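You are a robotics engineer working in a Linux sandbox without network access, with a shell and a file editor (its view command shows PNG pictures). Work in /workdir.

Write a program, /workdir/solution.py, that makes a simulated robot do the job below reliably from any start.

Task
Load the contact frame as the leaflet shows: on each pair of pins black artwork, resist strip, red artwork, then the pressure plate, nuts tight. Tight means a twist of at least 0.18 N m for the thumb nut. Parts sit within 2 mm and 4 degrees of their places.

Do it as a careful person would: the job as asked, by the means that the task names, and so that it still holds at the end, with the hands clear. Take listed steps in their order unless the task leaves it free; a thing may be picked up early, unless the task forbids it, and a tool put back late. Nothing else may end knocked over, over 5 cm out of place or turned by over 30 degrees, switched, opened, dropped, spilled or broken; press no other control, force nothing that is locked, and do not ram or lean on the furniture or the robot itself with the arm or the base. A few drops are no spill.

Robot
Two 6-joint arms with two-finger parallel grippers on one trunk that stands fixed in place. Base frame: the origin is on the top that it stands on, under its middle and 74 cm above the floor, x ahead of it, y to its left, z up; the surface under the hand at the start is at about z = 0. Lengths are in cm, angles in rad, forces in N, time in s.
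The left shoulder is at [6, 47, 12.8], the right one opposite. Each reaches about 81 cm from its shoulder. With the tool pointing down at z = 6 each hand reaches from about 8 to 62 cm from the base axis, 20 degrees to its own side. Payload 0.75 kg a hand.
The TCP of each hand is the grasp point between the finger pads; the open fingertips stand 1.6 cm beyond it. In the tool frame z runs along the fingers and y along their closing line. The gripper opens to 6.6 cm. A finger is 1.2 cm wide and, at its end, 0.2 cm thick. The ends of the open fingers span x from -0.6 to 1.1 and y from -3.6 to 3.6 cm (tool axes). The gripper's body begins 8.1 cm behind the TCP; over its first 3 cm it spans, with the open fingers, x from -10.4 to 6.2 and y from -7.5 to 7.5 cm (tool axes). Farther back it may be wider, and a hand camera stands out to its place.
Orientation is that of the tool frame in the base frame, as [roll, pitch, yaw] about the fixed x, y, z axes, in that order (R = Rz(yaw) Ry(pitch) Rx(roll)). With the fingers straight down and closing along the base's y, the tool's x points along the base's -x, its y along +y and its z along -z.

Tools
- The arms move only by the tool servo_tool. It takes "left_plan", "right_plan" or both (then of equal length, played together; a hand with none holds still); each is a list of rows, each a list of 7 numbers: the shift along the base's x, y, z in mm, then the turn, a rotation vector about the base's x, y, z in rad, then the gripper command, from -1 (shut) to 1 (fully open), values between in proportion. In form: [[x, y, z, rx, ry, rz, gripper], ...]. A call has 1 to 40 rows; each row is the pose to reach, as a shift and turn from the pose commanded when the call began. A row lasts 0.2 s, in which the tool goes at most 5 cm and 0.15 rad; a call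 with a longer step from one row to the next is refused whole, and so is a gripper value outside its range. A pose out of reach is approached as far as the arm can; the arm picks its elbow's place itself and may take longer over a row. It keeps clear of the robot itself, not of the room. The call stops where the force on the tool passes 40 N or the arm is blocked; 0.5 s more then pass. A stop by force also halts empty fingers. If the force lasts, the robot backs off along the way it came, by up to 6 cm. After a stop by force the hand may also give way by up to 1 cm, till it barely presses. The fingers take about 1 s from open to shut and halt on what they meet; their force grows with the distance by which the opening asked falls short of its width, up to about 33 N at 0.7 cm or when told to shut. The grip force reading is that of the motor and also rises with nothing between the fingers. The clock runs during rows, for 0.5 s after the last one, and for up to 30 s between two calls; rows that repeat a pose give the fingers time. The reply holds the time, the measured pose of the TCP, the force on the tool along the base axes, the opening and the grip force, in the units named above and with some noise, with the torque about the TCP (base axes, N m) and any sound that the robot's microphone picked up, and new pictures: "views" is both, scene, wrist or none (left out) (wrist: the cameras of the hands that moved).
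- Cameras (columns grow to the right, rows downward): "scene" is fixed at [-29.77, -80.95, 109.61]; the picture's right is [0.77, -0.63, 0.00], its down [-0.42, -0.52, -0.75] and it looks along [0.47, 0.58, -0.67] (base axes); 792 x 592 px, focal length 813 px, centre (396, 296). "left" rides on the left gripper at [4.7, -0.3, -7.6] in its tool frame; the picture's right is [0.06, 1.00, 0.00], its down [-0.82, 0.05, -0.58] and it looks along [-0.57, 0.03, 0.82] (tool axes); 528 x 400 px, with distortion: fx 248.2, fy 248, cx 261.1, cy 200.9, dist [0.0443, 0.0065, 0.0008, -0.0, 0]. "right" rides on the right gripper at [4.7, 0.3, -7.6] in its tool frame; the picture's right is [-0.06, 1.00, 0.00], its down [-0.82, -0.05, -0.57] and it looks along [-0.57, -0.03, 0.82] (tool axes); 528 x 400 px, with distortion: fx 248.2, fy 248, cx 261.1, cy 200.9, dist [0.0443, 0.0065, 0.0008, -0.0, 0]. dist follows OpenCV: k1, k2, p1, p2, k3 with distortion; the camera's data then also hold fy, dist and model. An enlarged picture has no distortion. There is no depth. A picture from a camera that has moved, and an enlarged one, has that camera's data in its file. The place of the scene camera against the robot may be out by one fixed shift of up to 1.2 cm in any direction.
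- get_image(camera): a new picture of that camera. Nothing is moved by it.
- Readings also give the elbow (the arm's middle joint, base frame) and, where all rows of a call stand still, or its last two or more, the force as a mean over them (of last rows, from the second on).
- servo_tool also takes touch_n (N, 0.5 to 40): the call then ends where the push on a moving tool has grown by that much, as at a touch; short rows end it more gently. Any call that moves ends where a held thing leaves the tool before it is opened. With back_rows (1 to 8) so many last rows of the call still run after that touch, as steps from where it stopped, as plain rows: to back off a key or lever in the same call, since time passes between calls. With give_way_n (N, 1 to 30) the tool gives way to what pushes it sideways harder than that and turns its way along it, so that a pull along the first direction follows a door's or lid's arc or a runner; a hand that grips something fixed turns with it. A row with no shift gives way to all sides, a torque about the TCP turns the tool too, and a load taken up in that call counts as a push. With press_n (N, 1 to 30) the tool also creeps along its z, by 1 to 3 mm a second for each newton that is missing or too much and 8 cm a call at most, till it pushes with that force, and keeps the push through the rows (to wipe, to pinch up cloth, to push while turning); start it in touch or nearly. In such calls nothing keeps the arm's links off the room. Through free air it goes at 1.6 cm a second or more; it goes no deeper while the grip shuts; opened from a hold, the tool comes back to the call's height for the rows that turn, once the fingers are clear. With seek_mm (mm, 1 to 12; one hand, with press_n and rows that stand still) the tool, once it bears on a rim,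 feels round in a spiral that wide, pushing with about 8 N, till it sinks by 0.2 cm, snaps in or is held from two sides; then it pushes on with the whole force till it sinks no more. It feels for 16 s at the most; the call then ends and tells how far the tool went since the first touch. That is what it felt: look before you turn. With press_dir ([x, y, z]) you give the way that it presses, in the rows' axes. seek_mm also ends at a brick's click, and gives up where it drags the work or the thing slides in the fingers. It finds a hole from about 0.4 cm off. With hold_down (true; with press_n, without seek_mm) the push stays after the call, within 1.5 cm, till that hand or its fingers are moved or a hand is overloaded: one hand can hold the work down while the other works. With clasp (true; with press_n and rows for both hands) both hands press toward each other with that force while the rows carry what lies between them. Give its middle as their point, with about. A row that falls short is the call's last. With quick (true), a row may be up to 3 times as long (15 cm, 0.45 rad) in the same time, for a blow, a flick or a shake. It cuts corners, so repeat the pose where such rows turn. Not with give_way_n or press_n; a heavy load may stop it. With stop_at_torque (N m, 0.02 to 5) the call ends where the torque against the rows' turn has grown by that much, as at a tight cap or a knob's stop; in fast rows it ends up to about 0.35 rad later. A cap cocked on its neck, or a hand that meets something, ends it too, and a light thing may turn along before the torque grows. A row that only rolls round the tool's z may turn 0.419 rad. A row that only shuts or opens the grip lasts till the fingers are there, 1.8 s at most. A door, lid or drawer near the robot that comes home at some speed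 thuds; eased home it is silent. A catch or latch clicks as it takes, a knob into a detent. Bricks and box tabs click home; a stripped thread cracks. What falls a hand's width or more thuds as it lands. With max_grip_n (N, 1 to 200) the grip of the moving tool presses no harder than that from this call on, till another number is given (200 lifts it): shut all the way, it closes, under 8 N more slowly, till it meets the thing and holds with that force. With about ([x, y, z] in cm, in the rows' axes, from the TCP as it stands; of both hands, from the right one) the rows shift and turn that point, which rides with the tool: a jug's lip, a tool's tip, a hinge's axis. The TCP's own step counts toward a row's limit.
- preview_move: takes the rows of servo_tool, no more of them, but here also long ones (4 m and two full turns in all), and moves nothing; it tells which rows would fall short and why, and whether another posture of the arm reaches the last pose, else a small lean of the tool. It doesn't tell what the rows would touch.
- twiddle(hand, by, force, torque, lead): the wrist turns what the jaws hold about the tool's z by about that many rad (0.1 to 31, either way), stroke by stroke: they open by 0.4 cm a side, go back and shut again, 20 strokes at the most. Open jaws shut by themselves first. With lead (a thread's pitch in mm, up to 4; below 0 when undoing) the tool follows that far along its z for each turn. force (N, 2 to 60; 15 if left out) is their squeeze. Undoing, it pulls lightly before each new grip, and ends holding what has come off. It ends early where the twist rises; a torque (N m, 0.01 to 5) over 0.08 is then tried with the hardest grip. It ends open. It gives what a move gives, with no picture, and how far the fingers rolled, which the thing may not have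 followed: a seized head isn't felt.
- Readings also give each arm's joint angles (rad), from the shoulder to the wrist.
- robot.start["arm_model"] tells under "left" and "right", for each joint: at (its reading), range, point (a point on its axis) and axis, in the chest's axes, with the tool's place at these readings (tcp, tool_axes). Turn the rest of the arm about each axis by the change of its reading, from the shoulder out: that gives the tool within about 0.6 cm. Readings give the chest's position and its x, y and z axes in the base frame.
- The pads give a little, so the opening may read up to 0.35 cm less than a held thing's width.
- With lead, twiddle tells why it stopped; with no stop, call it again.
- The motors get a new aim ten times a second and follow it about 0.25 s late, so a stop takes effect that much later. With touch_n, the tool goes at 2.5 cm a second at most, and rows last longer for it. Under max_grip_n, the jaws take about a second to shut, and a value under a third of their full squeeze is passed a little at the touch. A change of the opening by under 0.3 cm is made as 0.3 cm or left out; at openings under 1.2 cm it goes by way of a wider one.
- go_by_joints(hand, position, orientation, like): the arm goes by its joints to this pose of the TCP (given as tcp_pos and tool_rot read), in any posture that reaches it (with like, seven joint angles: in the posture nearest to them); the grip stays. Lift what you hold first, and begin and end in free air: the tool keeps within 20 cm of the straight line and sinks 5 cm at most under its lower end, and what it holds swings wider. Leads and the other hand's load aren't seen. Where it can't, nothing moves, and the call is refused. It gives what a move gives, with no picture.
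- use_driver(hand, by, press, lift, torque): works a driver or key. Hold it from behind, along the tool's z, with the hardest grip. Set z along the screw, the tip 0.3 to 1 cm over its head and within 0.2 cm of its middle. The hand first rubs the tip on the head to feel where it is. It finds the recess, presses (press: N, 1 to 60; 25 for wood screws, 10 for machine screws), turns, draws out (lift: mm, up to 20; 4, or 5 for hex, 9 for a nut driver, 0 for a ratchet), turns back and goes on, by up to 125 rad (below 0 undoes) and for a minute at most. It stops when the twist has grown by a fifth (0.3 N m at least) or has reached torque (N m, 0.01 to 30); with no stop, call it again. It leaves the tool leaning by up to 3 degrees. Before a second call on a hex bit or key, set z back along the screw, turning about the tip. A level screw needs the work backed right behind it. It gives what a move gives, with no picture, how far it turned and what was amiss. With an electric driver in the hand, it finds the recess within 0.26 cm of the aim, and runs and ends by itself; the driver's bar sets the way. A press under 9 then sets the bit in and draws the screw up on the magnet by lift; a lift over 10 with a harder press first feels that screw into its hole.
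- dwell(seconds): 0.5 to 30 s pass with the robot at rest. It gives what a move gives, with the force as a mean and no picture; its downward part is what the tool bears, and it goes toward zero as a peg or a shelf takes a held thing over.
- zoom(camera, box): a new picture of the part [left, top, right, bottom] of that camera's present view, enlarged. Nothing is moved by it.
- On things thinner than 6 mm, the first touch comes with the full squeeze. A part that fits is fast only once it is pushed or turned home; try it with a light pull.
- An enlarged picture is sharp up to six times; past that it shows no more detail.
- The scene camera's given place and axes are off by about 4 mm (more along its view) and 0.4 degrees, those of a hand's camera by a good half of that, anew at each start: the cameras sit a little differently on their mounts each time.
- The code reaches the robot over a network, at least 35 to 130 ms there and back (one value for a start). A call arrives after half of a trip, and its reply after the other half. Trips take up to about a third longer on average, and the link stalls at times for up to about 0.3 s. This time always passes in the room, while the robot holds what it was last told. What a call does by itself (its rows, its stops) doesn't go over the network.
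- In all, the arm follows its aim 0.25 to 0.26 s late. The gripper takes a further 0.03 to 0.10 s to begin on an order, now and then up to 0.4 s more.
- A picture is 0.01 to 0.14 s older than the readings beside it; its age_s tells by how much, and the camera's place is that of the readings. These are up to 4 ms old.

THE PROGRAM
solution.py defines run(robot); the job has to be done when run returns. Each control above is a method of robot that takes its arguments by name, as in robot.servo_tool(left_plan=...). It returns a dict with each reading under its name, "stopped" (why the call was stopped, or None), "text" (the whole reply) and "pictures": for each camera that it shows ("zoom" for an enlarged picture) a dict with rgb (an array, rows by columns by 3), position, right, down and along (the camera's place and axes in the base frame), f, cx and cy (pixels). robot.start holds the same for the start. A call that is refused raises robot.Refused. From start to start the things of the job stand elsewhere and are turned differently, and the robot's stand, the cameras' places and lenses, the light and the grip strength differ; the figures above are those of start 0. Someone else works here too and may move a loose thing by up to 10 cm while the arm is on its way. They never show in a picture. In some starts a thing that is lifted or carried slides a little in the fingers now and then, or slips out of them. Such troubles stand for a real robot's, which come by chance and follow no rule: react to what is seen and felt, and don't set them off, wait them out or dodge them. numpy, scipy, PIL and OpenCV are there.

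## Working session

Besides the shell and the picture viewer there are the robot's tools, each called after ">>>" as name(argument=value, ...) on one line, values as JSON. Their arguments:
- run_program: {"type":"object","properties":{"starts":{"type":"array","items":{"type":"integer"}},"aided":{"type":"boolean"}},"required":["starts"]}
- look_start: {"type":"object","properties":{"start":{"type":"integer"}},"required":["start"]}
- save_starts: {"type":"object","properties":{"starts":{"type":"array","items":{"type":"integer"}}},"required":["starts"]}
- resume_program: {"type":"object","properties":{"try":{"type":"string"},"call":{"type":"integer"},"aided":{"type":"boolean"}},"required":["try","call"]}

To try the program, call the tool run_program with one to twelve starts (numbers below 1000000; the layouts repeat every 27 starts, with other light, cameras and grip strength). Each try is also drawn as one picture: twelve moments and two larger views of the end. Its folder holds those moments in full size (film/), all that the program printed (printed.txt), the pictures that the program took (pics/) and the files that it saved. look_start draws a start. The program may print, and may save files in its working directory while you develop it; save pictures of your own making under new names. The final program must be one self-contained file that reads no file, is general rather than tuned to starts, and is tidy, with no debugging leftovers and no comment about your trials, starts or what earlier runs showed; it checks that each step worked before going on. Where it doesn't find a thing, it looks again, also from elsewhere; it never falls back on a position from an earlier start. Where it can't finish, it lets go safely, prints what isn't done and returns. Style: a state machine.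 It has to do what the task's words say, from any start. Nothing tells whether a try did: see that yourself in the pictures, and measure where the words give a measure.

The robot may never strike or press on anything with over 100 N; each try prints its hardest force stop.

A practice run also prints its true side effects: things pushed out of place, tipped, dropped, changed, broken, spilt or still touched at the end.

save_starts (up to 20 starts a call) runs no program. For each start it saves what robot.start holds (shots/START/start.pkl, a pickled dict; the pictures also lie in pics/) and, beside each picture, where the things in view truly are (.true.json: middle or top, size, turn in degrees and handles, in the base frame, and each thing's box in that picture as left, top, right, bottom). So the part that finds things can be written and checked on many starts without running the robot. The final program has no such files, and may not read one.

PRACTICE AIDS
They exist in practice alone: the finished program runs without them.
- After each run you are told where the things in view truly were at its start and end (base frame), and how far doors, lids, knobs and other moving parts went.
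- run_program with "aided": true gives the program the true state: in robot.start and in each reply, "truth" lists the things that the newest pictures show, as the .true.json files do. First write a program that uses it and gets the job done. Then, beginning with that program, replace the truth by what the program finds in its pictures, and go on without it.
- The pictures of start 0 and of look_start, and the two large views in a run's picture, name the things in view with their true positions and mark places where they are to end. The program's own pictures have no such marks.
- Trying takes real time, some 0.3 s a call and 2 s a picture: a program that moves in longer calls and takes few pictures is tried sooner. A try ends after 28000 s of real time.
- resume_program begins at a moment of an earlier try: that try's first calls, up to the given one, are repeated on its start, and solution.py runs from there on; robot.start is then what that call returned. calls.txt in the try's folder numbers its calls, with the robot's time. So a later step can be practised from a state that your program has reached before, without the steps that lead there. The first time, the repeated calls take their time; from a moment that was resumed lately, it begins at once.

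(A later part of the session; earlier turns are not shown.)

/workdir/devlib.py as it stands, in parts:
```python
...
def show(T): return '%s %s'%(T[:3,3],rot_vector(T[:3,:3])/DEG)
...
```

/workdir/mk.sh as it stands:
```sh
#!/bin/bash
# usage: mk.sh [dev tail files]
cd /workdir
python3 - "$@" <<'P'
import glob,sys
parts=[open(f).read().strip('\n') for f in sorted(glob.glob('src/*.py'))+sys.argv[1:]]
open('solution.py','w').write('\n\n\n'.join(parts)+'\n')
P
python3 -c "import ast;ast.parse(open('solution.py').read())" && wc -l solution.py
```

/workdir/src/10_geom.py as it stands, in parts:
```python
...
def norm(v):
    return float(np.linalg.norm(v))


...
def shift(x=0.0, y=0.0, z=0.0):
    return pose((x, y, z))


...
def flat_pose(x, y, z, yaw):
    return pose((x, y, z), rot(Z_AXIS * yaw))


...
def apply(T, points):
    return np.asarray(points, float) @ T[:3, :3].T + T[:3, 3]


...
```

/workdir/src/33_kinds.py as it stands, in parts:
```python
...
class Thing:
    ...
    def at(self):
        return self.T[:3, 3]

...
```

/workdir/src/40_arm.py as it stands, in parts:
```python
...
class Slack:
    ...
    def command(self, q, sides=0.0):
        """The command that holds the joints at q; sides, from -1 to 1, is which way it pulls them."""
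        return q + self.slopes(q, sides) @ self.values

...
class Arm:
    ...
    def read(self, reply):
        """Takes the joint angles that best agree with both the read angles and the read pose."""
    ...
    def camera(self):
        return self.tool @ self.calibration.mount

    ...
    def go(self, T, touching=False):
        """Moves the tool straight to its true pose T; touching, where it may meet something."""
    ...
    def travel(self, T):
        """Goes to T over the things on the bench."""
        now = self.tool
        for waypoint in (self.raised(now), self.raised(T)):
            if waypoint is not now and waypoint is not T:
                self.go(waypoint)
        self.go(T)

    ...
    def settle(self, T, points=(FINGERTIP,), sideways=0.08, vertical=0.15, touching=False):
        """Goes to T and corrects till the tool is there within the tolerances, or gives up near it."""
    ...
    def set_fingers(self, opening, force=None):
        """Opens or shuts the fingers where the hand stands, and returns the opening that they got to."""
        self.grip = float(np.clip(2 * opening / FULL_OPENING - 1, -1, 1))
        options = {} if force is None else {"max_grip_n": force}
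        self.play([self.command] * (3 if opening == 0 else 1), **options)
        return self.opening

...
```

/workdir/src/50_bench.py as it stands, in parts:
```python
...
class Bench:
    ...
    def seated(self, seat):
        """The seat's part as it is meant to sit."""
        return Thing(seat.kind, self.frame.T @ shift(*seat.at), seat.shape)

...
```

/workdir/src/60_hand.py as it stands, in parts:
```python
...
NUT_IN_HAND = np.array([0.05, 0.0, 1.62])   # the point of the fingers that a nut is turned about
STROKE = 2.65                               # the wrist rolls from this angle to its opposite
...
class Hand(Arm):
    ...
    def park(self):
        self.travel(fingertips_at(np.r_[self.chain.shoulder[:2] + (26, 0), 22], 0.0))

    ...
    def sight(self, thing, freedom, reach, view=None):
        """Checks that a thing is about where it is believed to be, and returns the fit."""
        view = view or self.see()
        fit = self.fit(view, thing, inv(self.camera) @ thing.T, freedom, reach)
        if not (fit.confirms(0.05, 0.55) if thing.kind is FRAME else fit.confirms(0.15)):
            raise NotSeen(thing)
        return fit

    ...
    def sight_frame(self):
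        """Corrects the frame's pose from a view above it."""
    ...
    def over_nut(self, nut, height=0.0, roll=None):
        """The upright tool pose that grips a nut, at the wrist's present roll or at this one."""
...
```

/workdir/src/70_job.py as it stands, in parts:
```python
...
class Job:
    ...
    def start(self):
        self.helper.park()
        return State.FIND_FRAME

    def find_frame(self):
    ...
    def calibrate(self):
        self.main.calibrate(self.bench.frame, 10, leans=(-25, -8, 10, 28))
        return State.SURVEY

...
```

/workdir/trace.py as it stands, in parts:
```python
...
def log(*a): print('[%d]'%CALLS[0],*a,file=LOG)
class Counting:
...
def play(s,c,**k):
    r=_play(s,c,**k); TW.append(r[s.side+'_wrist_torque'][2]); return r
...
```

```bash
cd /workdir && awk '/SCREW/{f=1} f' runs/043_start7/log.txt | grep -v "fit d" | cut -c1-200 | head -120
```

```text
[579] SCREW t=541 left  
[580]    first_allowed left n22 k0 cost0.0 tips[31.9 18.2 14.5] head-60 lean15
[587]    sight nut at [31.77  8.64  4.69]
[592]    sight nut at [31.78  8.64  4.68]
[598]    settle miss 0.06 0.01
[599]    set_fingers (0, 200) -> 2.43 tips[31.79  8.42  5.14]
[600]    roll -2.65 0.12 False q6 -2.64 tq 0.04 open 2.43 [31.81  8.67  5.02]
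[601]    set_fingers (4.0,) -> 4.03 tips[32.    8.55  5.02]
[606]    sight nut at [31.77  8.67  4.57]
[606]    settle miss 0.07 0.07
[607]    set_fingers (0, 200) -> 2.46 tips[31.78  8.46  4.96]
[608]    roll -2.65 0.12 False q6 -2.64 tq 0.05 open 2.43 [31.78  8.69  4.9 ]
[609]    set_fingers (4.0,) -> 4.03 tips[31.98  8.57  4.87]
[614]    sight nut at [31.77  8.66  4.47]
[615]    settle miss 0.07 0.05
[616]    set_fingers (0, 200) -> 2.43 tips[31.77  8.46  4.79]
[617]    roll -2.65 0.12 False q6 -2.64 tq 0.03 open 2.43 [31.8   8.67  4.71]
[618]    set_fingers (4.0,) -> 4.03 tips[31.99  8.55  4.71]
[623]    sight nut at [31.77  8.7   4.37]
[624]    settle miss 0.05 0.06
[625]    set_fingers (0, 200) -> 2.46 tips[31.78  8.48  4.92]
[626]    roll -2.65 0.12 False q6 -2.65 tq 0.06 open 2.46 [31.77  8.7   4.81]
[627]    set_fingers (4.0,) -> 3.94 tips[31.96  8.57  4.81]
[632]    sight nut at [31.77  8.7   4.27]
[633]    settle miss 0.02 0.00
[634]    set_fingers (0, 200) -> 2.46 tips[31.77  8.53  4.68]
[635]    roll -2.65 0.12 False q6 -2.64 tq 0.01 open 2.46 [31.69  8.75  4.6 ]
[636]    set_fingers (4.0,) -> 3.94 tips[31.92  8.63  4.61]
[641]    sight nut at [31.73  8.72  4.18]
[641]    settle miss 0.04 0.03
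[642]    set_fingers (0, 200) -> 2.46 tips[31.74  8.49  4.56]
[643]    roll -2.65 0.12 False q6 -2.64 tq 0.03 open 2.46 [31.74  8.7   4.49]
[644]    set_fingers (4.0,) -> 3.97 tips[31.93  8.57  4.5 ]
[649]    sight nut at [31.74  8.7   4.15]
[650]    settle miss 0.06 0.08
[651]    set_fingers (0, 200) -> 2.46 tips[31.72  8.62  4.55]
[652]    roll -2.31 0.12 False q6 -2.30 tq 0.12 open 2.46 [31.41  8.8   4.44]
[653]    set_fingers (4.0,) -> 4.06 tips[31.82  8.81  4.46]
[657]    sight nut at [31.53  8.75  4.09]
[658] SCREW t=736 left  
[659]    first_allowed left n22 k0 cost0.0 tips[31.9 18.2 14.5] head-60 lean15
[667]    sight nut at [31.88 28.71  4.72]
[672]    sight nut at [31.84 28.75  4.65]
[672]    settle miss 0.06 0.05
[673]    set_fingers (0, 200) -> 2.46 tips[31.92 28.62  5.03]
[674]    roll -2.65 0.12 False q6 -2.64 tq 0.09 open 2.46 [31.73 28.81  4.94]
[675]    set_fingers (4.0,) -> 3.94 tips[32.   28.82  4.94]
[680]    sight nut at [31.76 28.81  4.52]
[681]    settle miss 0.06 0.08
[682]    set_fingers (0, 200) -> 2.46 tips[31.86 28.56  4.81]
[683]    roll -2.65 0.12 False q6 -2.64 tq 0.12 open 2.46 [31.77 28.8   4.73]
[684]    set_fingers (4.0,) -> 3.97 tips[31.99 28.75  4.73]
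[689]    sight nut at [31.76 28.78  4.47]
[689]    settle miss 0.04 0.08
[690]    set_fingers (0, 200) -> 2.5 tips[31.85 28.57  4.77]
[691]    roll -2.65 0.12 False q6 -2.64 tq 0.1 open 2.5 [31.79 28.8   4.71]
[692]    set_fingers (4.0,) -> 3.97 tips[32.01 28.77  4.71]
[697]    sight nut at [31.76 28.78  4.4 ]
[697]    settle miss 0.04 0.00
[698]    set_fingers (0, 200) -> 2.5 tips[31.82 28.6   4.73]
[699]    roll -2.65 0.12 False q6 -2.65 tq 0.06 open 2.5 [31.74 28.81  4.68]
[700]    set_fingers (4.0,) -> 3.97 tips[31.98 28.77  4.67]
[705]    sight nut at [31.73 28.8   4.29]
[706]    settle miss 0.00 0.03
[707]    set_fingers (0, 200) -> 2.5 tips[31.84 28.56  4.65]
[708]    roll -2.65 0.12 False q6 -2.64 tq 0.04 open 2.5 [31.76 28.8   4.57]
[709]    set_fingers (4.0,) -> 4.0 tips[31.99 28.75  4.58]
[714]    sight nut at [31.7  28.81  4.17]
[714]    settle miss 0.06 0.08
[715]    set_fingers (0, 200) -> 2.5 tips[31.82 28.56  4.59]
[716]    roll -2.65 0.12 False q6 -2.64 tq 0.06 open 2.5 [31.75 28.8   4.53]
[717]    set_fingers (4.0,) -> 4.0 tips[31.97 28.74  4.54]
[722]    sight nut at [31.71 28.79  4.14]
[722]    settle miss 0.01 0.05
[723]    set_fingers (0, 200) -> 2.5 tips[31.8  28.57  4.54]
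[724]    roll -2.65 0.12 False q6 -2.64 tq 0.07 open 2.5 [31.73 28.81  4.46]
[725]    set_fingers (4.0,) -> 4.0 tips[31.95 28.76  4.46]
[730]    sight nut at [31.73 28.81  4.03]
[730]    settle miss 0.03 0.10
[731]    set_fingers (0, 200) -> 2.5 tips[31.79 28.64  4.48]
[732] REPLY stopped in row 29 (left hand): the torque grew by the amount asked; the commanded pose is now the measured one []
[732]    roll -2.65 0.12 True q6 -1.00 tq -0.14 open 2.5 [31.67 28.81  4.46]
[733]    set_fingers (4.0,) -> 4.0 tips[31.69 29.03  4.46]
[737]    sight nut at [31.68 28.8   4.01]
[740]    settle miss 0.07 0.00
[741]    set_fingers (0, 200) -> 2.5 tips[31.74 28.69  4.18]
[742]    roll 1.05 0.22 False q6 1.09 tq 0.26 open 2.46 [31.81 28.9   4.23]
[743]    set_fingers (4.0,) -> 3.94 tips[31.56 28.78  4.22]
[747]    sight nut at [31.66 28.83  3.99]
[748]    settle miss 0.02 0.12
[749]    set_fingers (0, 200) -> 2.46 tips[31.74 28.65  4.3 ]
[750] REPLY stopped in row 4 (left hand): the torque grew by the amount asked; the commanded pose is now the measured one []
[750]    roll 1.05 0.22 True q6 2.57 tq -0.19 open 2.5 [31.64 28.92  4.3 ]
[751]    set_fingers (4.0,) -> 3.97 tips[31.72 28.69  4.3 ]
[752] SCREW t=977 left  
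[753]    first_allowed left n22 k0 cost0.0 tips[31.8 18.3 14.5] head-60 lean15
[760]    sight nut at [31.54  8.77  4.15]
[765]    sight nut at [31.54  8.79  4.09]
[765]    settle miss 0.07 0.14
[766]    set_fingers (0, 200) -> 2.5 tips[31.54  8.6   4.58]
[767] REPLY stopped in row 3 (left hand): the torque grew by the amount asked; the commanded pose is now the measured one []
[767]    roll -2.65 0.12 True q6 2.36 tq -0.24 open 2.43 [31.54  8.81  4.59]
[768]    set_fingers (4.0,) -> 4.03 tips[31.47  8.59  4.58]
[772]    sight nut at [31.54  8.78  4.1 ]
[775]    settle miss 0.06 0.07
[776]    set_fingers (0, 200) -> 2.5 tips[31.55  8.6   4.48]
[777] REPLY stopped in row 17 (left hand): the torque grew by the amount asked; the commanded pose is now the measured one []
[777]    roll 1.05 0.22 True q6 2.06 tq -0.04 open 2.46 [31.41  8.78  4.51]
[778]    set_fingers (4.0,) -> 3.97 tips[31.26  8.58  4.52]
[779] SCREW t=1016 left  
[780]    first_allowed left n22 k0 cost0.0 tips[31.7 18.3 14.5] head-60 lean15
[787]    sight nut at [31.67 28.82  4.04]
[792]    sight nut at [31.66 28.86  3.94]
[793]    settle miss 0.06 0.01
[794]    set_fingers (0, 200) -> 2.43 tips[31.77 28.6   4.22]
[795] REPLY stopped in row 40 (left hand): the held thing left the tool; the commanded pose is now the measured one []
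[795] RECOVER t=1051 left  
[795] TROUBLE the left hand stopped: stopped in row 40 (left hand): the held thing left the tool; the commanded pose is now the measured one
[797]    set_fingers (1.5,) -> 1.5 tips[30.85 28.22  4.18]
[798] SCREW t=1054 left  
```

```bash
cd /workdir && grep -l twiddle *.py 2>/dev/null; ls x_*.py | tr '\n' ' '; grep -l twiddle runs/*/calls.txt | head; cat devlib.py; grep -n -B1 -A12 "^\[810\] REPLY" runs/043_start3/log.txt | cut -c1-200; awk '/SCREW/{f=1} f' runs/043_start8/log.txt | grep -E "SCREW|roll|sight|REPLY" | cut -c1-110
```

```text
e5.py
e7.py
x_twist.py runs/021_start18/calls.txt
# ---- development helpers (not in the final program)
import pickle, time
np.set_printoptions(suppress=True,linewidth=200,precision=2)
def draw(view,shape,T,im=None,col=(0,255,0),k=1):
    if im is None:
        im=view.rgb[:,:,::-1].copy(); im[...,0]=np.where(view.free>0,im[...,0],90)
        im=cv2.resize(im,None,fx=k,fy=k,interpolation=cv2.INTER_CUBIC)
    e=seen_edges(shape,inv(T)[:3,3]); px,n,sh=project_edges(view,e,T)
    for u in px[sh]: cv2.circle(im,tuple(np.rint(((u+.5)*k-.5)*16).astype(int)),10,col,-1,cv2.LINE_AA,4)
    return im
NSAVE=[0]
def save(im,tag):
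    NSAVE[0]+=1; cv2.imwrite(f'd{NSAVE[0]:03d}_{tag}.jpg',im,[cv2.IMWRITE_JPEG_QUALITY,88])
def show(T): return '%s %s'%(T[:3,3],rot_vector(T[:3,:3])/DEG)
def extra(r): return [l for l in r['text'].split('\n') if l and not l.startswith(('left_','right_','chest','t:','left joints allow','right joints allow','truth'))]
463-[809]    set_fingers (0, 200) -> 2.44 tips[31.75 28.06  4.49]
464:[810] REPLY stopped in row 40 (left hand): the held thing left the tool; the commanded pose is now the measured one []
465-[810] RECOVER t=1112 left  
466-[810] TROUBLE the left hand stopped: stopped in row 40 (left hand): the held thing left the tool; the commanded pose is now the measured one
467-[812]    set_fingers (1.5,) -> 1.51 tips[30.73 27.69  4.49]
468-[813] SCREW t=1116 left  
469-[814]    first_allowed left n22 k0 cost0.0 tips[31.7 17.9 14.9] head-60 lean15
470-[817]    fit d141 Frame s0.44 v0.67 d25 [ 0.18  0.35 -0.22] [ 0.04 -0.08 -0.29]
471-[817]    sight RAISED the contact frame is not seen at [31.4 18.4  0. ]
472-[817] RECOVER t=1121 left  
473-[817] TROUBLE the contact frame is not seen at [31.4 18.4  0. ]
474-[818] FIND_FRAME t=1122 left  
475-[821]    first_allowed left n30 k0 cost0.1 tips[31.2 18.4 21.9] head-90 lean15
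476-[824] SCREW t=1131 left  
[856] SCREW t=803 left  
[864]    sight nut at [30.89  8.68  4.68]
[869]    sight nut at [30.89  8.71  4.61]
[872]    roll -2.65 0.12 False q6 -2.65 tq 0.0 open 2.42 [30.93  8.74  4.71]
[878]    sight nut at [30.89  8.71  4.55]
[880]    roll -2.65 0.12 False q6 -2.65 tq 0.0 open 2.42 [30.87  8.76  4.69]
[886]    sight nut at [30.89  8.74  4.44]
[888]    roll -2.65 0.12 False q6 -2.64 tq 0.09 open 2.42 [30.8   8.79  4.64]
[894]    sight nut at [30.84  8.77  4.35]
[902]    roll -2.65 0.12 False q6 -2.64 tq 0.11 open 2.42 [30.64  8.87  4.46]
[908]    sight nut at [30.73  8.79  4.24]
[912]    roll -2.65 0.12 False q6 -2.65 tq 0.05 open 2.42 [30.67  8.85  4.55]
[918]    sight nut at [30.68  8.81  4.17]
[922]    roll -2.65 0.12 False q6 -2.65 tq 0.1 open 2.42 [30.72  8.79  4.46]
[928]    sight nut at [30.69  8.83  4.08]
[929] SCREW t=980 left  
[937]    sight nut at [30.71 28.76  4.71]
[942]    sight nut at [30.7  28.8   4.62]
[946]    roll -2.65 0.12 False q6 -2.64 tq 0.07 open 2.45 [30.65 28.82  4.76]
[952]    sight nut at [30.68 28.8   4.53]
[954]    roll -2.65 0.12 False q6 -2.63 tq 0.1 open 2.48 [30.65 28.83  4.74]
[960]    sight nut at [30.67 28.82  4.45]
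[965]    roll -2.65 0.12 False q6 -2.64 tq 0.07 open 2.48 [30.68 28.81  4.68]
[971]    sight nut at [30.69 28.8   4.38]
[976]    roll -2.65 0.12 False q6 -2.65 tq 0.12 open 2.48 [30.63 28.82  4.58]
[982]    sight nut at [30.64 28.8   4.3 ]
[986]    roll -2.65 0.12 False q6 -2.64 tq 0.05 open 2.48 [30.71 28.81  4.53]
[992]    sight nut at [30.64 28.82  4.16]
[995]    roll -2.65 0.12 False q6 -2.65 tq 0.11 open 2.48 [30.42 28.87  4.43]
[1001]    sight nut at [30.55 28.83  4.14]
[1005]    roll -2.65 0.12 False q6 -2.64 tq 0.09 open 2.45 [30.42 28.89  4.36]
[1011]    sight nut at [30.45 28.88  3.99]
[1015] REPLY stopped in row 21 (left hand): the torque grew by the amount asked; the commanded pose is now the
[1015]    roll -2.65 0.12 True q6 0.05 tq -0.14 open 2.42 [30.41 28.84  4.36]
[1020]    sight nut at [30.35 28.91  3.99]
[1025] REPLY stopped in row 3 (left hand): the torque grew by the amount asked; the commanded pose is now the 
[1025]    roll 1.05 0.22 True q6 2.63 tq -0.14 open 2.42 [30.29 28.99  4.28]
[1027] SCREW t=1217 left  
[1036]    sight nut at [30.67  8.87  4.18]
[1041]    sight nut at [30.68  8.88  4.07]
[1045] REPLY stopped in row 32 (left hand): the torque grew by the amount asked; the commanded pose is now the
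[1045]    roll -2.65 0.12 True q6 -1.41 tq -0.09 open 2.42 [30.62  9.    4.38]
[1050]    sight nut at [30.59  8.89  4.09]
[1056] REPLY stopped in row 32 (left hand): the torque grew by the amount asked; the commanded pose is now the
[1056]    roll 1.05 0.22 True q6 1.47 tq -0.06 open 2.45 [30.55  8.94  4.52]
[1058] SCREW t=1280 left  
[1066]    sight nut at [30.37 28.88  4.09]
[1071]    sight nut at [30.36 28.92  4.03]
[1075] REPLY stopped in row 3 (left hand): the torque grew by the amount asked; the commanded pose is now the 
[1075]    roll 1.05 0.22 True q6 2.59 tq -0.07 open 2.42 [30.41 28.75  4.42]
[1086]    sight nut at [30.53  8.98  4.09]
[1090]    sight nut at [30.54  8.98  4.05]
[1145]    sight nut at [30.28 28.95  4.06]
[1149]    sight nut at [30.3  28.94  4.04]
```

```bash
cd /workdir && grep -n -B8 -A8 twiddle e7.py | cut -c1-220 | head -60; grep -n -i -A6 "twiddle" runs/021_start18/printed.txt | cut -c1-400 | head -40; grep twiddle runs/021_start18/calls.txt | cut -c1-300; tail -20 runs/021_start18/printed.txt | cut -c1-400; tail -5 runs/043_start8/printed.txt; ls runs/043_start8 | grep -v jpg
```

```text
83-        print('trunk z',z,'bearing',b,o)
84-    C.frame.shape.filled=[0,1,2,3]
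85-    for i in (4,5,6,7): C.seats[i].part=Part(C.seats[i].kind,np.eye(4))
86-    C.seats[10].at=(0,0,2.9); C.seats[10].part=Part(PLATE,np.eye(4)); C.frame.shape.body=Frame.body+[so.placed(shift(*x.at)) for x in C.seats if x.part for so in x.part.shape.solids]+[block((0,0),(4.2,11.8),(2.9,3.7))
87-    calibrate(L,C.frame.shape,C.frame.T); DEBUG['on']=True
88-    C.best=lambda arm,poses:3
89-    C.pick(L,Part(NUT,shift(16.2,8.3,0))); C.best=lambda arm,poses:21; seat=C.seats[11]; seat.at=(0,-10,3.7); seat.entry=1.7; C.place(L,seat,False)
90-    for i in range(5):
91:        r=L.call('twiddle',hand='left',by=[6,25,31,31,31][i],force=15,torque=.25,lead=1.0); print('TW',r['stopped'],r['t'],apply(L.tool,FINGERTIP),L.q[5],extra(r)); L.look()
594 513.7 s twiddle
597 562.9 s twiddle
600 566.0 s twiddle
603 569.2 s twiddle
606 572.4 s twiddle
trunk z 0.5 bearing 90 [None, 6, None]
trunk z 0.5 bearing 45 [20, 11, 20]
trunk z 0.5 bearing 0 [18, 18, 6]
trunk z 10 bearing 90 [None, 6, None]
trunk z 10 bearing 45 [20, 11, 20]
trunk z 10 bearing 0 [18, 18, 6]
offsets [ 0.4  -0.69  0.22 -0.74 -1.58 -0.56]
  see thumb nut [-0.11  0.09 -0.  ] [-0.08 -0.02 -0.  ] 0.97 144
  see thumb nut [0.03 0.01 0.01] [-0.05 -0.06 -0.  ] 0.97 144
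pick thumb nut True 2.51
  held [0.07 0.11 0.12] [ 2.31 -3.08 -0.  ] 0.86 144 [0.02 0.02 0.02]
  see contact frame [-0.04  0.02 -0.02] [-0.3   0.21  0.12] 0.66 81
  held [-0.03 -0.04  0.06] [-0.21  0.59  0.  ] 0.89 144 [0.02 0.02 0.02]
  see contact frame [ 0.03  0.03 -0.  ] [-0.    0.03  0.  ] 0.89 31
 try [[0.8, -0.2, 1.5]] [-2.3] [[0.3, 0.2, -6.5]]
TW None 513.7 [31.23  9.16  4.68] -1.8948459680468943 ['fingers rolled: 6.004', 'strokes: 5']
TW the grip shut on nothing 562.9 [29.87  8.31  3.71] -1.5312145907459431 ['fingers rolled: 0.698', 'strokes: 1', 'stopped: the grip shut on nothing']
TW the jaws are shut, and hold nothing 566.0 [29.84  8.29  3.72] -1.5341084050680824 ['fingers rolled: 0.0', 'strokes: 0', 'stopped: the jaws are shut, and hold nothing']
TW the jaws are shut, and hold nothing 569.2 [29.75  8.29  3.71] -1.5344417364369138 ['fingers rolled: 0.0', 'strokes: 0', 'stopped: the jaws are shut, and hold nothing']
TW the jaws are shut, and hold nothing 572.4 [29.16  7.91  3.87] -1.518299037452365 ['fingers rolled: 0.0', 'strokes: 0', 'stopped: the jaws are shut, and hold nothing']
FIND_PART: the left hand stopped: out of reach
PICK: the left hand stopped: out of reach
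PICK: the left hand stopped: out of reach
The contact frame is loaded and its nuts are tight.
cpu 59
calls.txt
film
film.png
log.txt
pics
printed.txt
solution.py
```

```bash
cd /workdir && grep -n "pickle" e*.py x_*.py trace.py 2>/dev/null | cut -c1-200 | head; sed -n 1005,1016p runs/043_start8/calls.txt | cut -c1-100; cat pc.py; ls runs/043_start8/pics | sed -n '/^101[01]/p'; python3 -c "
import pickle
s=pickle.load(open('shots/8/start.pkl','rb')); print(s.keys()); print(s['arm_model']['left'])"
```

```text
e10.py:2:    now=robot.start; robot.start=pickle.load(open('/workdir/shots/18/start.pkl','rb'))
e12.py:22:    pickle.dump((log,robot.start['arm_model'],robot.start['chest position']),open('log.pkl','wb'))
e13.py:21:    pickle.dump((log,robot.start['arm_model'],robot.start['chest position']),open('log.pkl','wb'))
e14.py:5:    now=robot.start; robot.start=pickle.load(open('/workdir/shots/18/start.pkl','rb'))
e15.py:4:    now=robot.start; robot.start=pickle.load(open('/workdir/shots/18/start.pkl','rb'))
e16.py:48:    pickle.dump((W,[(a,C,{k:x for k,x in v.__dict__.items() if k!='smoothed'}) for a,_,C,v in rec]),open('survey.pkl','wb'))
e4.py:16:    pickle.dump(D,open('log.pkl','wb'))
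e7.py:64:    now=robot.start; robot.start=pickle.load(open('/workdir/shots/18/start.pkl','rb'))
e9.py:5:    now=robot.start; robot.start=pickle.load(open('/workdir/shots/18/start.pkl','rb'))
exphead.py:1:import numpy as np, pickle, time
1005 1179.6 s servo_tool
1006 1180.6 s servo_tool
1007 1186.0 s servo_tool
1008 1191.4 s servo_tool
1009 1192.5 s dwell
1010 1192.5 s get_image
1011 1192.6 s zoom
1012 1193.4 s servo_tool
1013 1194.1 s servo_tool
1014 1195.7 s servo_tool
1015 1203.2 s servo_tool
1016 1204.2 s servo_tool
#!/usr/bin/env python3
# usage: pc.py run calls(comma or a-b) [cols] [scale] : montage of the pictures taken at these calls
import sys,os; from dv import *
d=sorted(glob.glob('runs/'+sys.argv[1]))[-1]; n=0; m={}
for l in open(d+'/calls.txt'):
    w=l.split()
    if w and w[-1] in('get_image','zoom'): n+=1; m[int(w[0])]=n
want=[]
for t in sys.argv[2].split(','):
    a=t.split('-'); want+=[c for c in range(int(a[0]),int(a[-1])+1) if c in m]
al=sorted([f for f in glob.glob(d+'/pics/*.png') if '/000_' not in f],key=lambda f:int(os.path.basename(f).split('_')[0])); fs=[al[m[c]-1] for c in want]
if os.path.exists('v/a.png'): os.remove('v/a.png')
mont(fs,int(sys.argv[3]) if len(sys.argv)>3 else 3,scale=float(sys.argv[4]) if len(sys.argv)>4 else .8,labels=[str(c) for c in want]); print(d,len(fs))
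dict_keys(['stopped', 'text', 't', 'left_tcp_pos', 'left_tool_rot', 'left_wrist_force', 'left_wrist_torque', 'left_opening', 'left_grasp_force', 'left_joint angles', 'left_elbow', 'right_tcp_pos', 'right_tool_rot', 'right_wrist_force', 'right_wrist_torque', 'right_opening', 'right_grasp_force', 'right_joint angles', 'right_elbow', 'chest position', 'chest axes', 'pictures', 'arm_model'])
{'at': [0.00559, -0.23475, 0.0, 1.68477, -0.00175, 1.70135, 0.00541], 'range': [[-3.05433, 3.05433], [-1.81514, 1.22173], [0.0, 0.0], [0.03491, 3.10669], [-3.05433, 3.05433], [-1.8326, 2.19911], [-3.05433, 3.05433]], 'point': [[6.0, 47.0, -4.8], [6.0, 47.0, 0.0], [6.0, 47.0, 0.0], [4.82, 47.01, 30.57], [24.67, 46.9, 32.97], [34.6, 46.84, 34.18], [34.49, 46.86, 23.7]], 'axis': [[0.0, 0.0, -1.0], [0.0056, 1.0, 0.0], [0.0, 0.0, 0.0], [0.0056, 1.0, 0.0], [-0.9927, 0.0056, -0.1204], [0.0054, 1.0, 0.0017], [0.0098, -0.0017, 1.0]], 'slides': [False, False, False, False, False, False, False], 'tcp': [34.41, 46.87, 14.2], 'tool_axes': [[-1.0, -0.0008, 0.009], [-0.0008, 1.0, 0.0017], [-0.009, 0.0017, -1.0]]}
```

```bash
cd /workdir && python3 pc.py 043_start8 1008-1020 && cat src/20_edges.py
```

```text
runs/043_start8 4


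# ---------------------------------------------------------------------------
# Pictures, and fitting a part's edges to them
# ---------------------------------------------------------------------------

# How (red, green, blue) change from outside an edge to inside it, under the safelight.
BRIGHT, DARK, RED, EITHER = (0.4, 0.9, 0.15), (-0.7, -0.7, 0.0), (0.25, -0.62, 0.75), (0.0, 0.0, 0.0)


class View:
    """One picture with its lens. Points are given in the camera's own axes."""

    def __init__(self, picture):
        self.rgb = picture["rgb"]
        self.size = np.array(self.rgb.shape[1::-1])
        axes = np.c_[picture["right"], picture["down"], picture["along"]]
        self.read_pose = pose(picture["position"], Rotation.from_matrix(axes).as_matrix())
        self.f = np.array([picture["f"], picture.get("fy", picture["f"])], float)
        self.centre = np.array([picture["cx"], picture["cy"]], float) - 0.5
        self.dist = np.array(picture.get("dist", np.zeros(5)), float)
        self.free = np.ones(self.rgb.shape[:2], np.uint8)
        self.blockers = []
        self.smoothed = {}

    def pixels(self, points):
        xy = points[..., :2] / np.maximum(points[..., 2:], 0.05)
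        if self.dist.any():
            k1, k2, p1, p2, k3 = self.dist
            x, y = xy[..., 0], xy[..., 1]
            r2 = np.minimum(x * x + y * y, 4.0)
            gain = 1 + r2 * (k1 + r2 * (k2 + r2 * k3))
            xy = np.stack([x * gain + 2 * p1 * x * y + p2 * (r2 + 2 * x * x),
                           y * gain + p1 * (r2 + 2 * y * y) + 2 * p2 * x * y], -1)
        return xy * self.f + self.centre

    def shows(self, pixels, margin=3):
        inside = np.all((pixels >= margin) & (pixels <= self.size - 1 - margin), -1)
        at = np.clip(np.rint(pixels), 0, self.size - 1).astype(int)
        return inside & (self.free[at[..., 1], at[..., 0]] > 0)

    def sample(self, pixels, blur=0.8):
        """The smoothed colours at these pixels."""
        if blur not in self.smoothed:
            self.smoothed[blur] = cv2.GaussianBlur(self.rgb.astype(np.float32), (0, 0), blur)
        grid = pixels.reshape(-1, pixels.shape[-2], 2).astype(np.float32)
        values = cv2.remap(self.smoothed[blur], grid, None, cv2.INTER_LINEAR,
                           borderMode=cv2.BORDER_REPLICATE)
        return values.reshape(*pixels.shape[:-1], 3)


@dataclass
class Edges:
    """Points on edges, with the edge's direction, the way to its inside, and its look."""
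    at: np.ndarray
    along: np.ndarray
    inward: np.ndarray
    tone: np.ndarray
    weight: np.ndarray

    @staticmethod
    def make(at, along, inward, tone, weight):
        def each(v):
            return np.broadcast_to(np.asarray(v, float), (len(at), np.shape(v)[-1]))
        return Edges(at, each(along), each(inward), each(tone), np.full(len(at), float(weight)))

    @staticmethod
    def join(parts):
        return Edges(*(np.concatenate(column) for column in zip(*(p.columns() for p in parts))))

    def columns(self):
        return self.at, self.along, self.inward, self.tone, self.weight

    def only(self, keep):
        return Edges(*(column[keep] for column in self.columns()))

    def placed(self, T):
        R = T[:3, :3].T
        return Edges(apply(T, self.at), self.along @ R, self.inward @ R, self.tone, self.weight)


def line(a, b, inward, tone, weight=1.0, step=0.2, trim=0.1):
    a, b = np.asarray(a, float), np.asarray(b, float)
    length = norm(b - a)
    s = np.linspace(trim, length - trim, max(2, int(length / step)))
    return Edges.make(a + np.outer(s, unit(b - a)), unit(b - a), inward, tone, weight)


def circle(centre, radius, tone, weight=1.0, count=24):
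    angle = (np.arange(count) + 0.5) * 2 * np.pi / count
    out = np.c_[np.cos(angle), np.sin(angle), np.zeros(count)]
    return Edges.make(np.asarray(centre) + radius * out, np.cross(Z_AXIS, out), -out, tone, weight)


def box_outline(eye, centre, half, z_range, tone, weight=1.0, step=0.2, silhouette=False):
    """A block's top edges; with silhouette, the lower edge of each side that faces the eye."""
    centre, parts = np.array([*centre, 0.0]), []
    for k, axis, other in ((0, X_AXIS, Y_AXIS), (1, Y_AXIS, X_AXIS)):
        for out in (axis, -axis):
            middle = centre + out * half[k]
            facing = (eye - middle) @ out > 0
            middle = middle + Z_AXIS * z_range[0 if facing and silhouette else 1]
            parts.append(line(middle - other * half[1 - k], middle + other * half[1 - k],
                              -out, tone, weight, step))
    return Edges.join(parts)


def rod_sides(eye, foot, radius, z_range, tone, weight=1.0, step=0.1):
    """The two outlines of an upright cylinder."""
    foot = np.array([*foot, 0.0])
    to_eye = (eye - foot) * (1, 1, 0)
    cos = min(radius / max(norm(to_eye), 1e-6), 1.0)
    parts = []
    for side in (-1, 1):
        out = rot(Z_AXIS * side * np.arccos(cos)) @ unit(to_eye)
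        a, b = (foot + out * radius + Z_AXIS * z for z in z_range)
        parts.append(line(a, b, -out, tone, weight, step, trim=0.05))
    edges = Edges.join(parts)
    return edges.only(np.full(len(edges.at), cos < 0.4))


@dataclass
class Solid:
    """A block or an upright rod, which hides what lies behind it and is in the hand's way."""
    T: np.ndarray
    half: tuple
    round: bool = False

    def placed(self, T):
        return Solid(T @ self.T, self.half, self.round)

    def distance(self, points):
        local = np.abs(apply(inv(self.T), points))
        if self.round:
            local[:, 0], local[:, 1] = np.hypot(local[:, 0], local[:, 1]), 0
        beyond = local - self.half
        return np.linalg.norm(np.maximum(beyond, 0), axis=1) + np.minimum(beyond.max(1), 0)

    def hides(self, eye, points, margin):
        back = inv(self.T)
        start = apply(back, eye)
        ray = apply(back, points) - start
        ray[np.abs(ray) < 1e-9] = 1e-9
        half = np.asarray(self.half) + margin
        ends = (np.stack([-half, half])[:, None] - start) / ray
        enter, leave = ends.min(0).max(1), ends.max(0).min(1)
        if self.round:
            a, b = (ray[:, :2] ** 2).sum(1), ray[:, :2] @ start[:2]
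            root = b * b - a * (start[:2] @ start[:2] - half[0] ** 2)
            spread = np.sqrt(np.maximum(root, 0))
            enter = np.maximum(enter, (-b - spread) / a)
            leave = np.where(root > 0, np.minimum(leave, (-b + spread) / a), -1)
        return (enter < leave) & (leave > 0) & (enter < 1)


def block(centre, half, z_range, round=False):
    low, high = z_range
    return Solid(shift(*centre, (low + high) / 2), (*half, (high - low) / 2), round)


def rod(centre, radius, z_range):
    return block(centre, (radius, radius), z_range, round=True)


def in_sight(eye, points, solids, margin):
    return ~np.any([np.zeros(len(points))] + [solid.hides(eye, points, margin) for solid in solids], 0)


def seen_edges(shape, eye):
    """The edges of a shape that it does not itself hide from eye (in its own axes)."""
    edges = shape.edges(eye)
    return edges.only(in_sight(eye, edges.at, shape.solids, -0.02))


def project_edges(view, edges, T):
    """Pixel and inward pixel normal of each edge point, and whether the picture shows it."""
    placed = edges.placed(T)
    pixels = view.pixels(placed.at)
    tangent = unit(view.pixels(placed.at + 0.01 * placed.along) - pixels)
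    normal = np.c_[-tangent[:, 1], tangent[:, 0]]
    inward = view.pixels(placed.at + 0.01 * placed.inward) - pixels
    normal *= np.where((normal * inward).sum(1) < 0, -1, 1)[:, None]
    clear = in_sight(np.zeros(3), placed.at, view.blockers, 0.12)
    return pixels, normal, clear & view.shows(pixels) & (placed.at[:, 2] > 1)


def edge_strength(view, pixels, normal, tone, offsets, blur):
    """The step in colour, of the expected kind, at each offset along each normal."""
    tangent = np.c_[-normal[:, 1], normal[:, 0]]
    spacing = offsets[1] - offsets[0]
    steps = np.r_[offsets - spacing / 2, offsets[-1] + spacing / 2]
    track = pixels[:, None] + normal[:, None] * steps[:, None]
    values = sum(view.sample(track + tangent[:, None] * k * blur, blur) for k in (-2, 0, 2)) / 3
    slope = np.diff(values, axis=1) / spacing * blur
    strength = np.where(tone.any(1)[:, None], np.maximum((slope * tone[:, None]).sum(2), 0),
                        np.linalg.norm(slope, axis=2))
    return strength * view.shows(track[:, 1:], 1)


def edge_candidates(view, pixels, normal, tone, reach):
    """Offsets and credibility of the three clearest edges along each normal."""
    blur = 0.8 if reach <= 5 else 1.3 if reach <= 14 else 2.2
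    spacing = 1.0 if reach <= 14 else 2.0
    offsets = np.arange(-reach - spacing, reach + 1.5 * spacing, spacing)
    strength = edge_strength(view, pixels, normal, tone, offsets, blur)
    before, here, after = strength[:, :-2], strength[:, 1:-1], strength[:, 2:]
    peak = np.where((here > before) & (here >= after), here, 0)
    fine = 0.5 * (before - after) / np.minimum(before - 2 * here + after, -1e-6)
    best = np.argsort(-peak, axis=1)[:, :3]
    where = np.take_along_axis(offsets[1:-1] + spacing * np.clip(fine, -0.5, 0.5), best, 1)
    peak = np.take_along_axis(peak, best, 1)
    credit = peak ** 2 / (peak ** 2 + 2.5 ** 2) * np.sqrt(peak / np.maximum(peak[:, :1], 1e-6))
    return where, credit


@dataclass
class Fit:
    T: np.ndarray           # the shape's pose in camera axes
    shown: float            # share of its edges that lie in the pictures
    support: float          # share of those that the pictures confirm
    covariance: np.ndarray  # of shift and turn, in the shape's own axes

    def confirms(self, shown, support=0.7):
        return self.shown > shown and self.support > support

    @property
    def spread(self):
        """How uncertain the shape's place is, across the line of sight."""
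        across = np.cross(np.eye(3), unit(inv(self.T)[:3, 3]))
        return float(np.sqrt(np.trace(across @ self.covariance[:3, :3] @ across.T)))


def fit_shape(views, shape, T, freedom, reach):
    """Moves a shape, from pose T in camera axes, onto its edges in views from one camera place.

    freedom gives the expected deviation along and about the shape's own axes,
    reach how far edges are sought at first (cm, at the shape).
    """
    anchor, prior = T, np.diag(1 / np.asarray(freedom, float) ** 2)
    for reach in np.geomspace(reach, 0.07, round(1.6 * np.log(reach / 0.07)) + 1):
        edges, found = seen_edges(shape, inv(T)[:3, 3]), []
        for view in views:
            pixels, normal, shown = project_edges(view, edges, T)
            if shown.sum() < 3:
                continue
            part = edges.only(shown)
            scale = view.f[0] / np.median(apply(T, part.at)[:, 2])
            width = max(2.0, np.ceil(reach * scale))
            offsets, credit = edge_candidates(view, pixels[shown], normal[shown], part.tone, width)
            base = (pixels[shown] * normal[shown]).sum(1)
            noise = 0.35 + 0.004 * scale
            found.append((view, part, normal[shown], base[:, None] + offsets, credit, width, noise))
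        if not found:
            return Fit(T, 0.0, 0.0, np.linalg.inv(prior))
        for narrowing in (0.6, 0.45, 0.33, 0.25, 0.2):
            off = inv(anchor) @ T
            information = prior.copy()
            pull = -prior @ np.r_[off[:3, 3], rot_vector(off[:3, :3])]
            support, count = 0.0, 0
            for view, part, normal, targets, credit, width, noise in found:
                points = apply(T, part.at)
                miss = targets - (view.pixels(points) * normal).sum(1)[:, None]
                sigma = max(width * narrowing, 1.6 * noise)
                share = credit * np.exp(-0.5 * (miss / sigma) ** 2)
                share /= share.sum(1, keepdims=True) + 0.15
                nf = normal * view.f / points[:, 2:]
                slope = np.c_[nf, -(nf * points[:, :2]).sum(1) / points[:, 2]] @ T[:3, :3]
                J = np.c_[slope, np.cross(part.at, slope)]
                weight = part.weight / max(sigma, 2.5 * noise) ** 2
                information += (J * (share.sum(1) * weight)[:, None]).T @ J
                pull += J.T @ ((share * miss).sum(1) * weight)
                support += (credit * (np.abs(miss) < 3 * noise)).max(1) @ part.weight
                count += part.weight.sum()
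            step = np.linalg.solve(information, pull)
            T = T @ pose(step[:3], rot(step[3:]))
    return Fit(T, count / edges.weight.sum() / len(views), support / count, np.linalg.inv(information))
```

View /workdir/v/a.png

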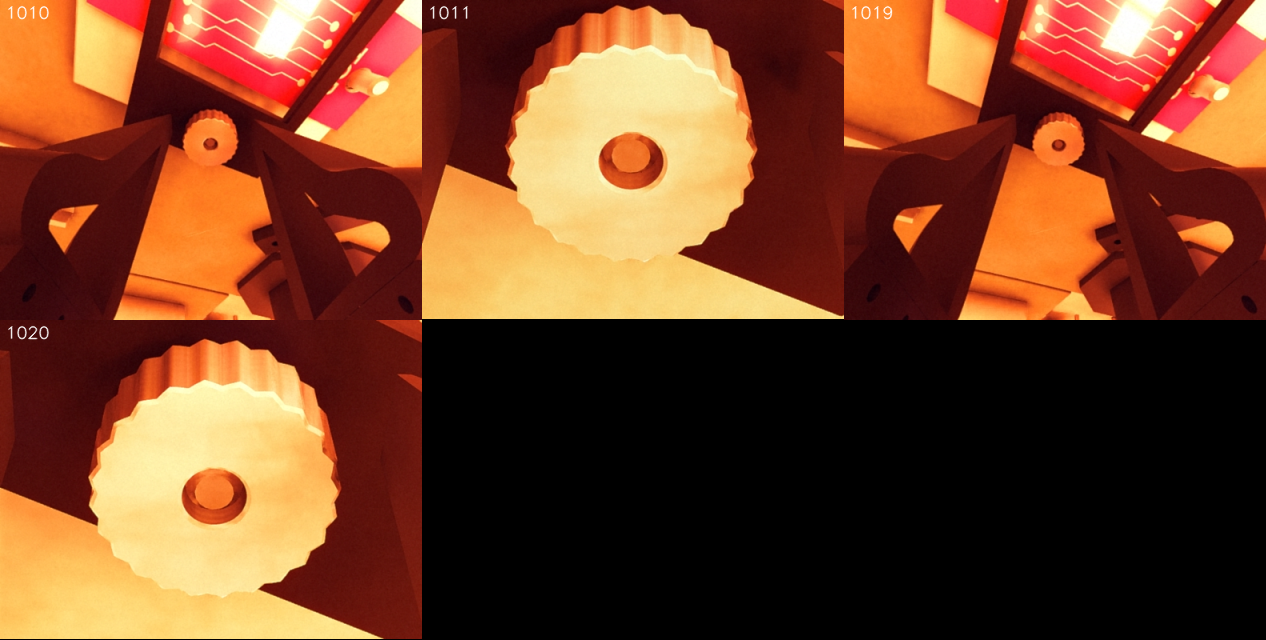

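```bash
cd /workdir && cat > x_resume.py <<'E'
def resumed(robot,n,filled,lift=4.):
    """A job set up in the middle of an earlier try (development only)."""
    now=robot.start; robot.start=pickle.load(open('/workdir/shots/%d/start.pkl'%n,'rb'))
    R=Counting(robot); job=Job(R); now=R.dwell(seconds=.5)
    for h in (job.main,job.helper):
        h.read(now); h.command=h.slack.command(h.q); h.grip=float(np.clip(2*h.opening/6.6-1,-1,1))
    for s in job.bench.seats[:filled]: s.filled=True
    h=job.main; h.go(shift(z=lift)@h.tool); h.park()
    job.bench.frame.T=flat_pose(31,19,0,0); job.find_frame(); job.calibrate()
    return job
def tr(robot,name,near=None,cams=('left',)):
    for c in cams:
        t=[t for t in robot.get_image(camera=c)['truth'] if t['name']==name and (near is None or norm(np.array(t['centre'][:2])-near[:2])<5)]
        if t: return t[0]
E
cat > x_t2.py <<'E'
def run(robot):
    job=resumed(robot,8,13); h=job.main; R=job.robot; DBG['fits']=False
    def state(nut,r):
        T=R.get_image(camera='left')['truth']
        n=[t for t in T if t['name']=='thumb nut' and norm(np.array(t['centre'][:2])-nut.at[:2])<5]; p=[t for t in T if t['name']=='pressure plate']
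        z=Rotation.from_euler('xyz',r['left_tool_rot']).as_matrix()[:,2]
        return 'q6 %.3f tq %.2f Fz %.1f z %.2f nut %s plate %s'%(h.q[5],-z@r['left_wrist_torque'],r['left_wrist_force'][2],apply(h.tool,NUT_IN_HAND)[2],n and (n[0]['yaw'],n[0]['centre']),p and (p[0]['yaw'],p[0]['centre']))
    def press(q,n): return h.slack.command(q,np.eye(6)[1]*n)
    for k,(seat,pr,count) in enumerate([(job.bench.seats[-1],1.6,16),(job.bench.seats[-2],1.6,20),(job.bench.seats[-1],1.6,10),(job.bench.seats[-2],1.6,8)]):
        h.sight_frame(); log('FRAME',show(job.bench.frame.T))
        nut=job.bench.seated(seat); h.grip=2*4/6.6-1; h.travel(h.over_nut(nut,3.,STROKE))
        nut.T=h.camera@h.sight(nut,(.5,.5,.4,.005,.005,.001),.6).T; h.go(h.over_nut(nut))
        nut.T=h.camera@h.sight(nut,(.3,.3,.15,.005,.005,.001),.5).T
        if k==0:
            q=h.q.copy()
            for d in (-.26,-.52,-.78,-.52,-.26,0):
                r=h.play([press(q+np.eye(6)[5]*d,0)]); log('FREE',d,state(nut,r),[R.dwell(seconds=.5)['left_wrist_torque'][2] for _ in range(5)])
        h.settle(h.over_nut(nut),(NUT_IN_HAND,),.07,.15); h.set_fingers(0,200); q=h.q.copy()
        r=h.play([press(q,pr)]*2); log('PRESS',state(nut,r),r['left_grasp_force'])
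        for i in range(1,count+1):
            r=h.play([press(q-np.eye(6)[5]*.26*(i-f),pr) for f in (.75,.5,.25,0)]); lag=h.q[5]-(q[5]-.26*i)
            log('STEP',i,'lag %.3f'%lag,state(nut,r),[R.dwell(seconds=.5)['left_wrist_torque'][2] for _ in range(3)])
        h.set_fingers(4.); h.go(shift(z=3)@h.tool)
    h.sight_frame(); log('FRAME',show(job.bench.frame.T))
E
./mk.sh devlib.py trace.py x_resume.py x_t2.py
```

```text
1862 solution.py
```

>>> resume_program(try="runs/043_start8", call=1011, aided=true)

```text
start 8: the program crashed; ended at 1424 s after 227 calls; force stops 0; side effects: frame nut is still touched; picture: runs/044_start8/film.png
truly, at the start (base frame, cm): register pin middle [18.6, 39.1, 2.1], turned 58.0 degrees; register pin middle [16.5, 35.7, 2.1], turned 58.0 degrees; register pin middle [14.4, 32.3, 2.1], turned 58.0 degrees; register pin middle [12.3, 28.9, 2.1], turned 58.0 degrees; bottom artwork middle [41.8, 41.5, 1.6], turned -1.0 degrees; resist strip middle [57.8, 41.3, 1.5], turned -1.0 degrees; top artwork middle [49.8, 41.4, 1.6], turned -1.0 degrees; bottom artwork middle [40.5, -4.5, 1.6], turned 0.0 degrees; resist strip middle [32.5, -4.5, 1.5], turned 0.0 degrees; top artwork middle [48.5, -4.5, 1.6], turned 0.0 degrees; pressure plate middle [48.1, 20.4, 1.7], turned -89.0 degrees; thumb nut middle [14.7, 11.4, 0.8], turned -53.0 degrees; thumb nut middle [40.5, -14.8, 0.8], turned -136.0 degrees; artwork rest middle [40.5, -4.5, 0.7], turned -90.0 degrees; contact frame base middle [31.0, 19.0, 2.7], turned -90.0 degrees; thick washer middle [30.5, -22.0, 1.8], turned 90.0 degrees
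truly, at the end (base frame, cm): register pin middle [36.1, 23.4, 2.9], turned 57.0 degrees; register pin middle [24.9, 23.2, 2.9], turned 57.0 degrees; register pin middle [36.3, 13.4, 2.9], turned 63.0 degrees; register pin middle [25.1, 13.2, 2.9], turned 80.0 degrees; resist strip middle [30.5, 23.3, 2.8], turned -89.0 degrees; top artwork middle [30.7, 13.3, 3.1], turned 91.0 degrees; resist strip middle [30.7, 13.3, 2.8], turned -89.0 degrees; top artwork middle [30.5, 23.4, 3.0], turned -89.0 degrees; pressure plate middle [30.6, 18.4, 4.9], turned -89.0 degrees; thumb nut middle [30.8, 8.3, 4.9], turned -48.0 degrees; thumb nut middle [30.4, 28.3, 4.8], turned -5.0 degrees; contact frame base middle [30.6, 18.3, 2.7], turned -89.0 degrees; register pin holder middle [15.4, 34.1, 0.7], turned -121.0 degrees; artwork rest middle [49.8, 41.4, 0.7], turned -91.0 degrees; spacer sleeve middle [30.5, -33.0, 1.6], turned 90.0 degrees; spacer sleeve middle [36.5, -33.0, 1.6], turned 90.0 degrees
Traceback (most recent call last):
  File "solution.py", line 1859, in run
    r=h.play([press(q-np.eye(6)[5]*.26*(i-f),pr) for f in (.75,.5,.25,0)]); lag=h.q[5]-(q[5]-.26*i)
  File "solution.py", line 1795, in play
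    r=_play(s,c,**k); TW.append(r[s.side+'_wrist_torque'][2]); return r
  File "solution.py", line 974, in play
    reply = self.call("servo_tool", **self.plan(leg), **options)
  File "solution.py", line 957, in call
    raise Stopped(f"the {self.side} hand stopped: {reply['stopped'] or 'out of reach'}")
<run_path>.Stopped: the left hand stopped: stopped in row 4 (left hand): the held thing left the tool; the commanded pose is now the measured one
```

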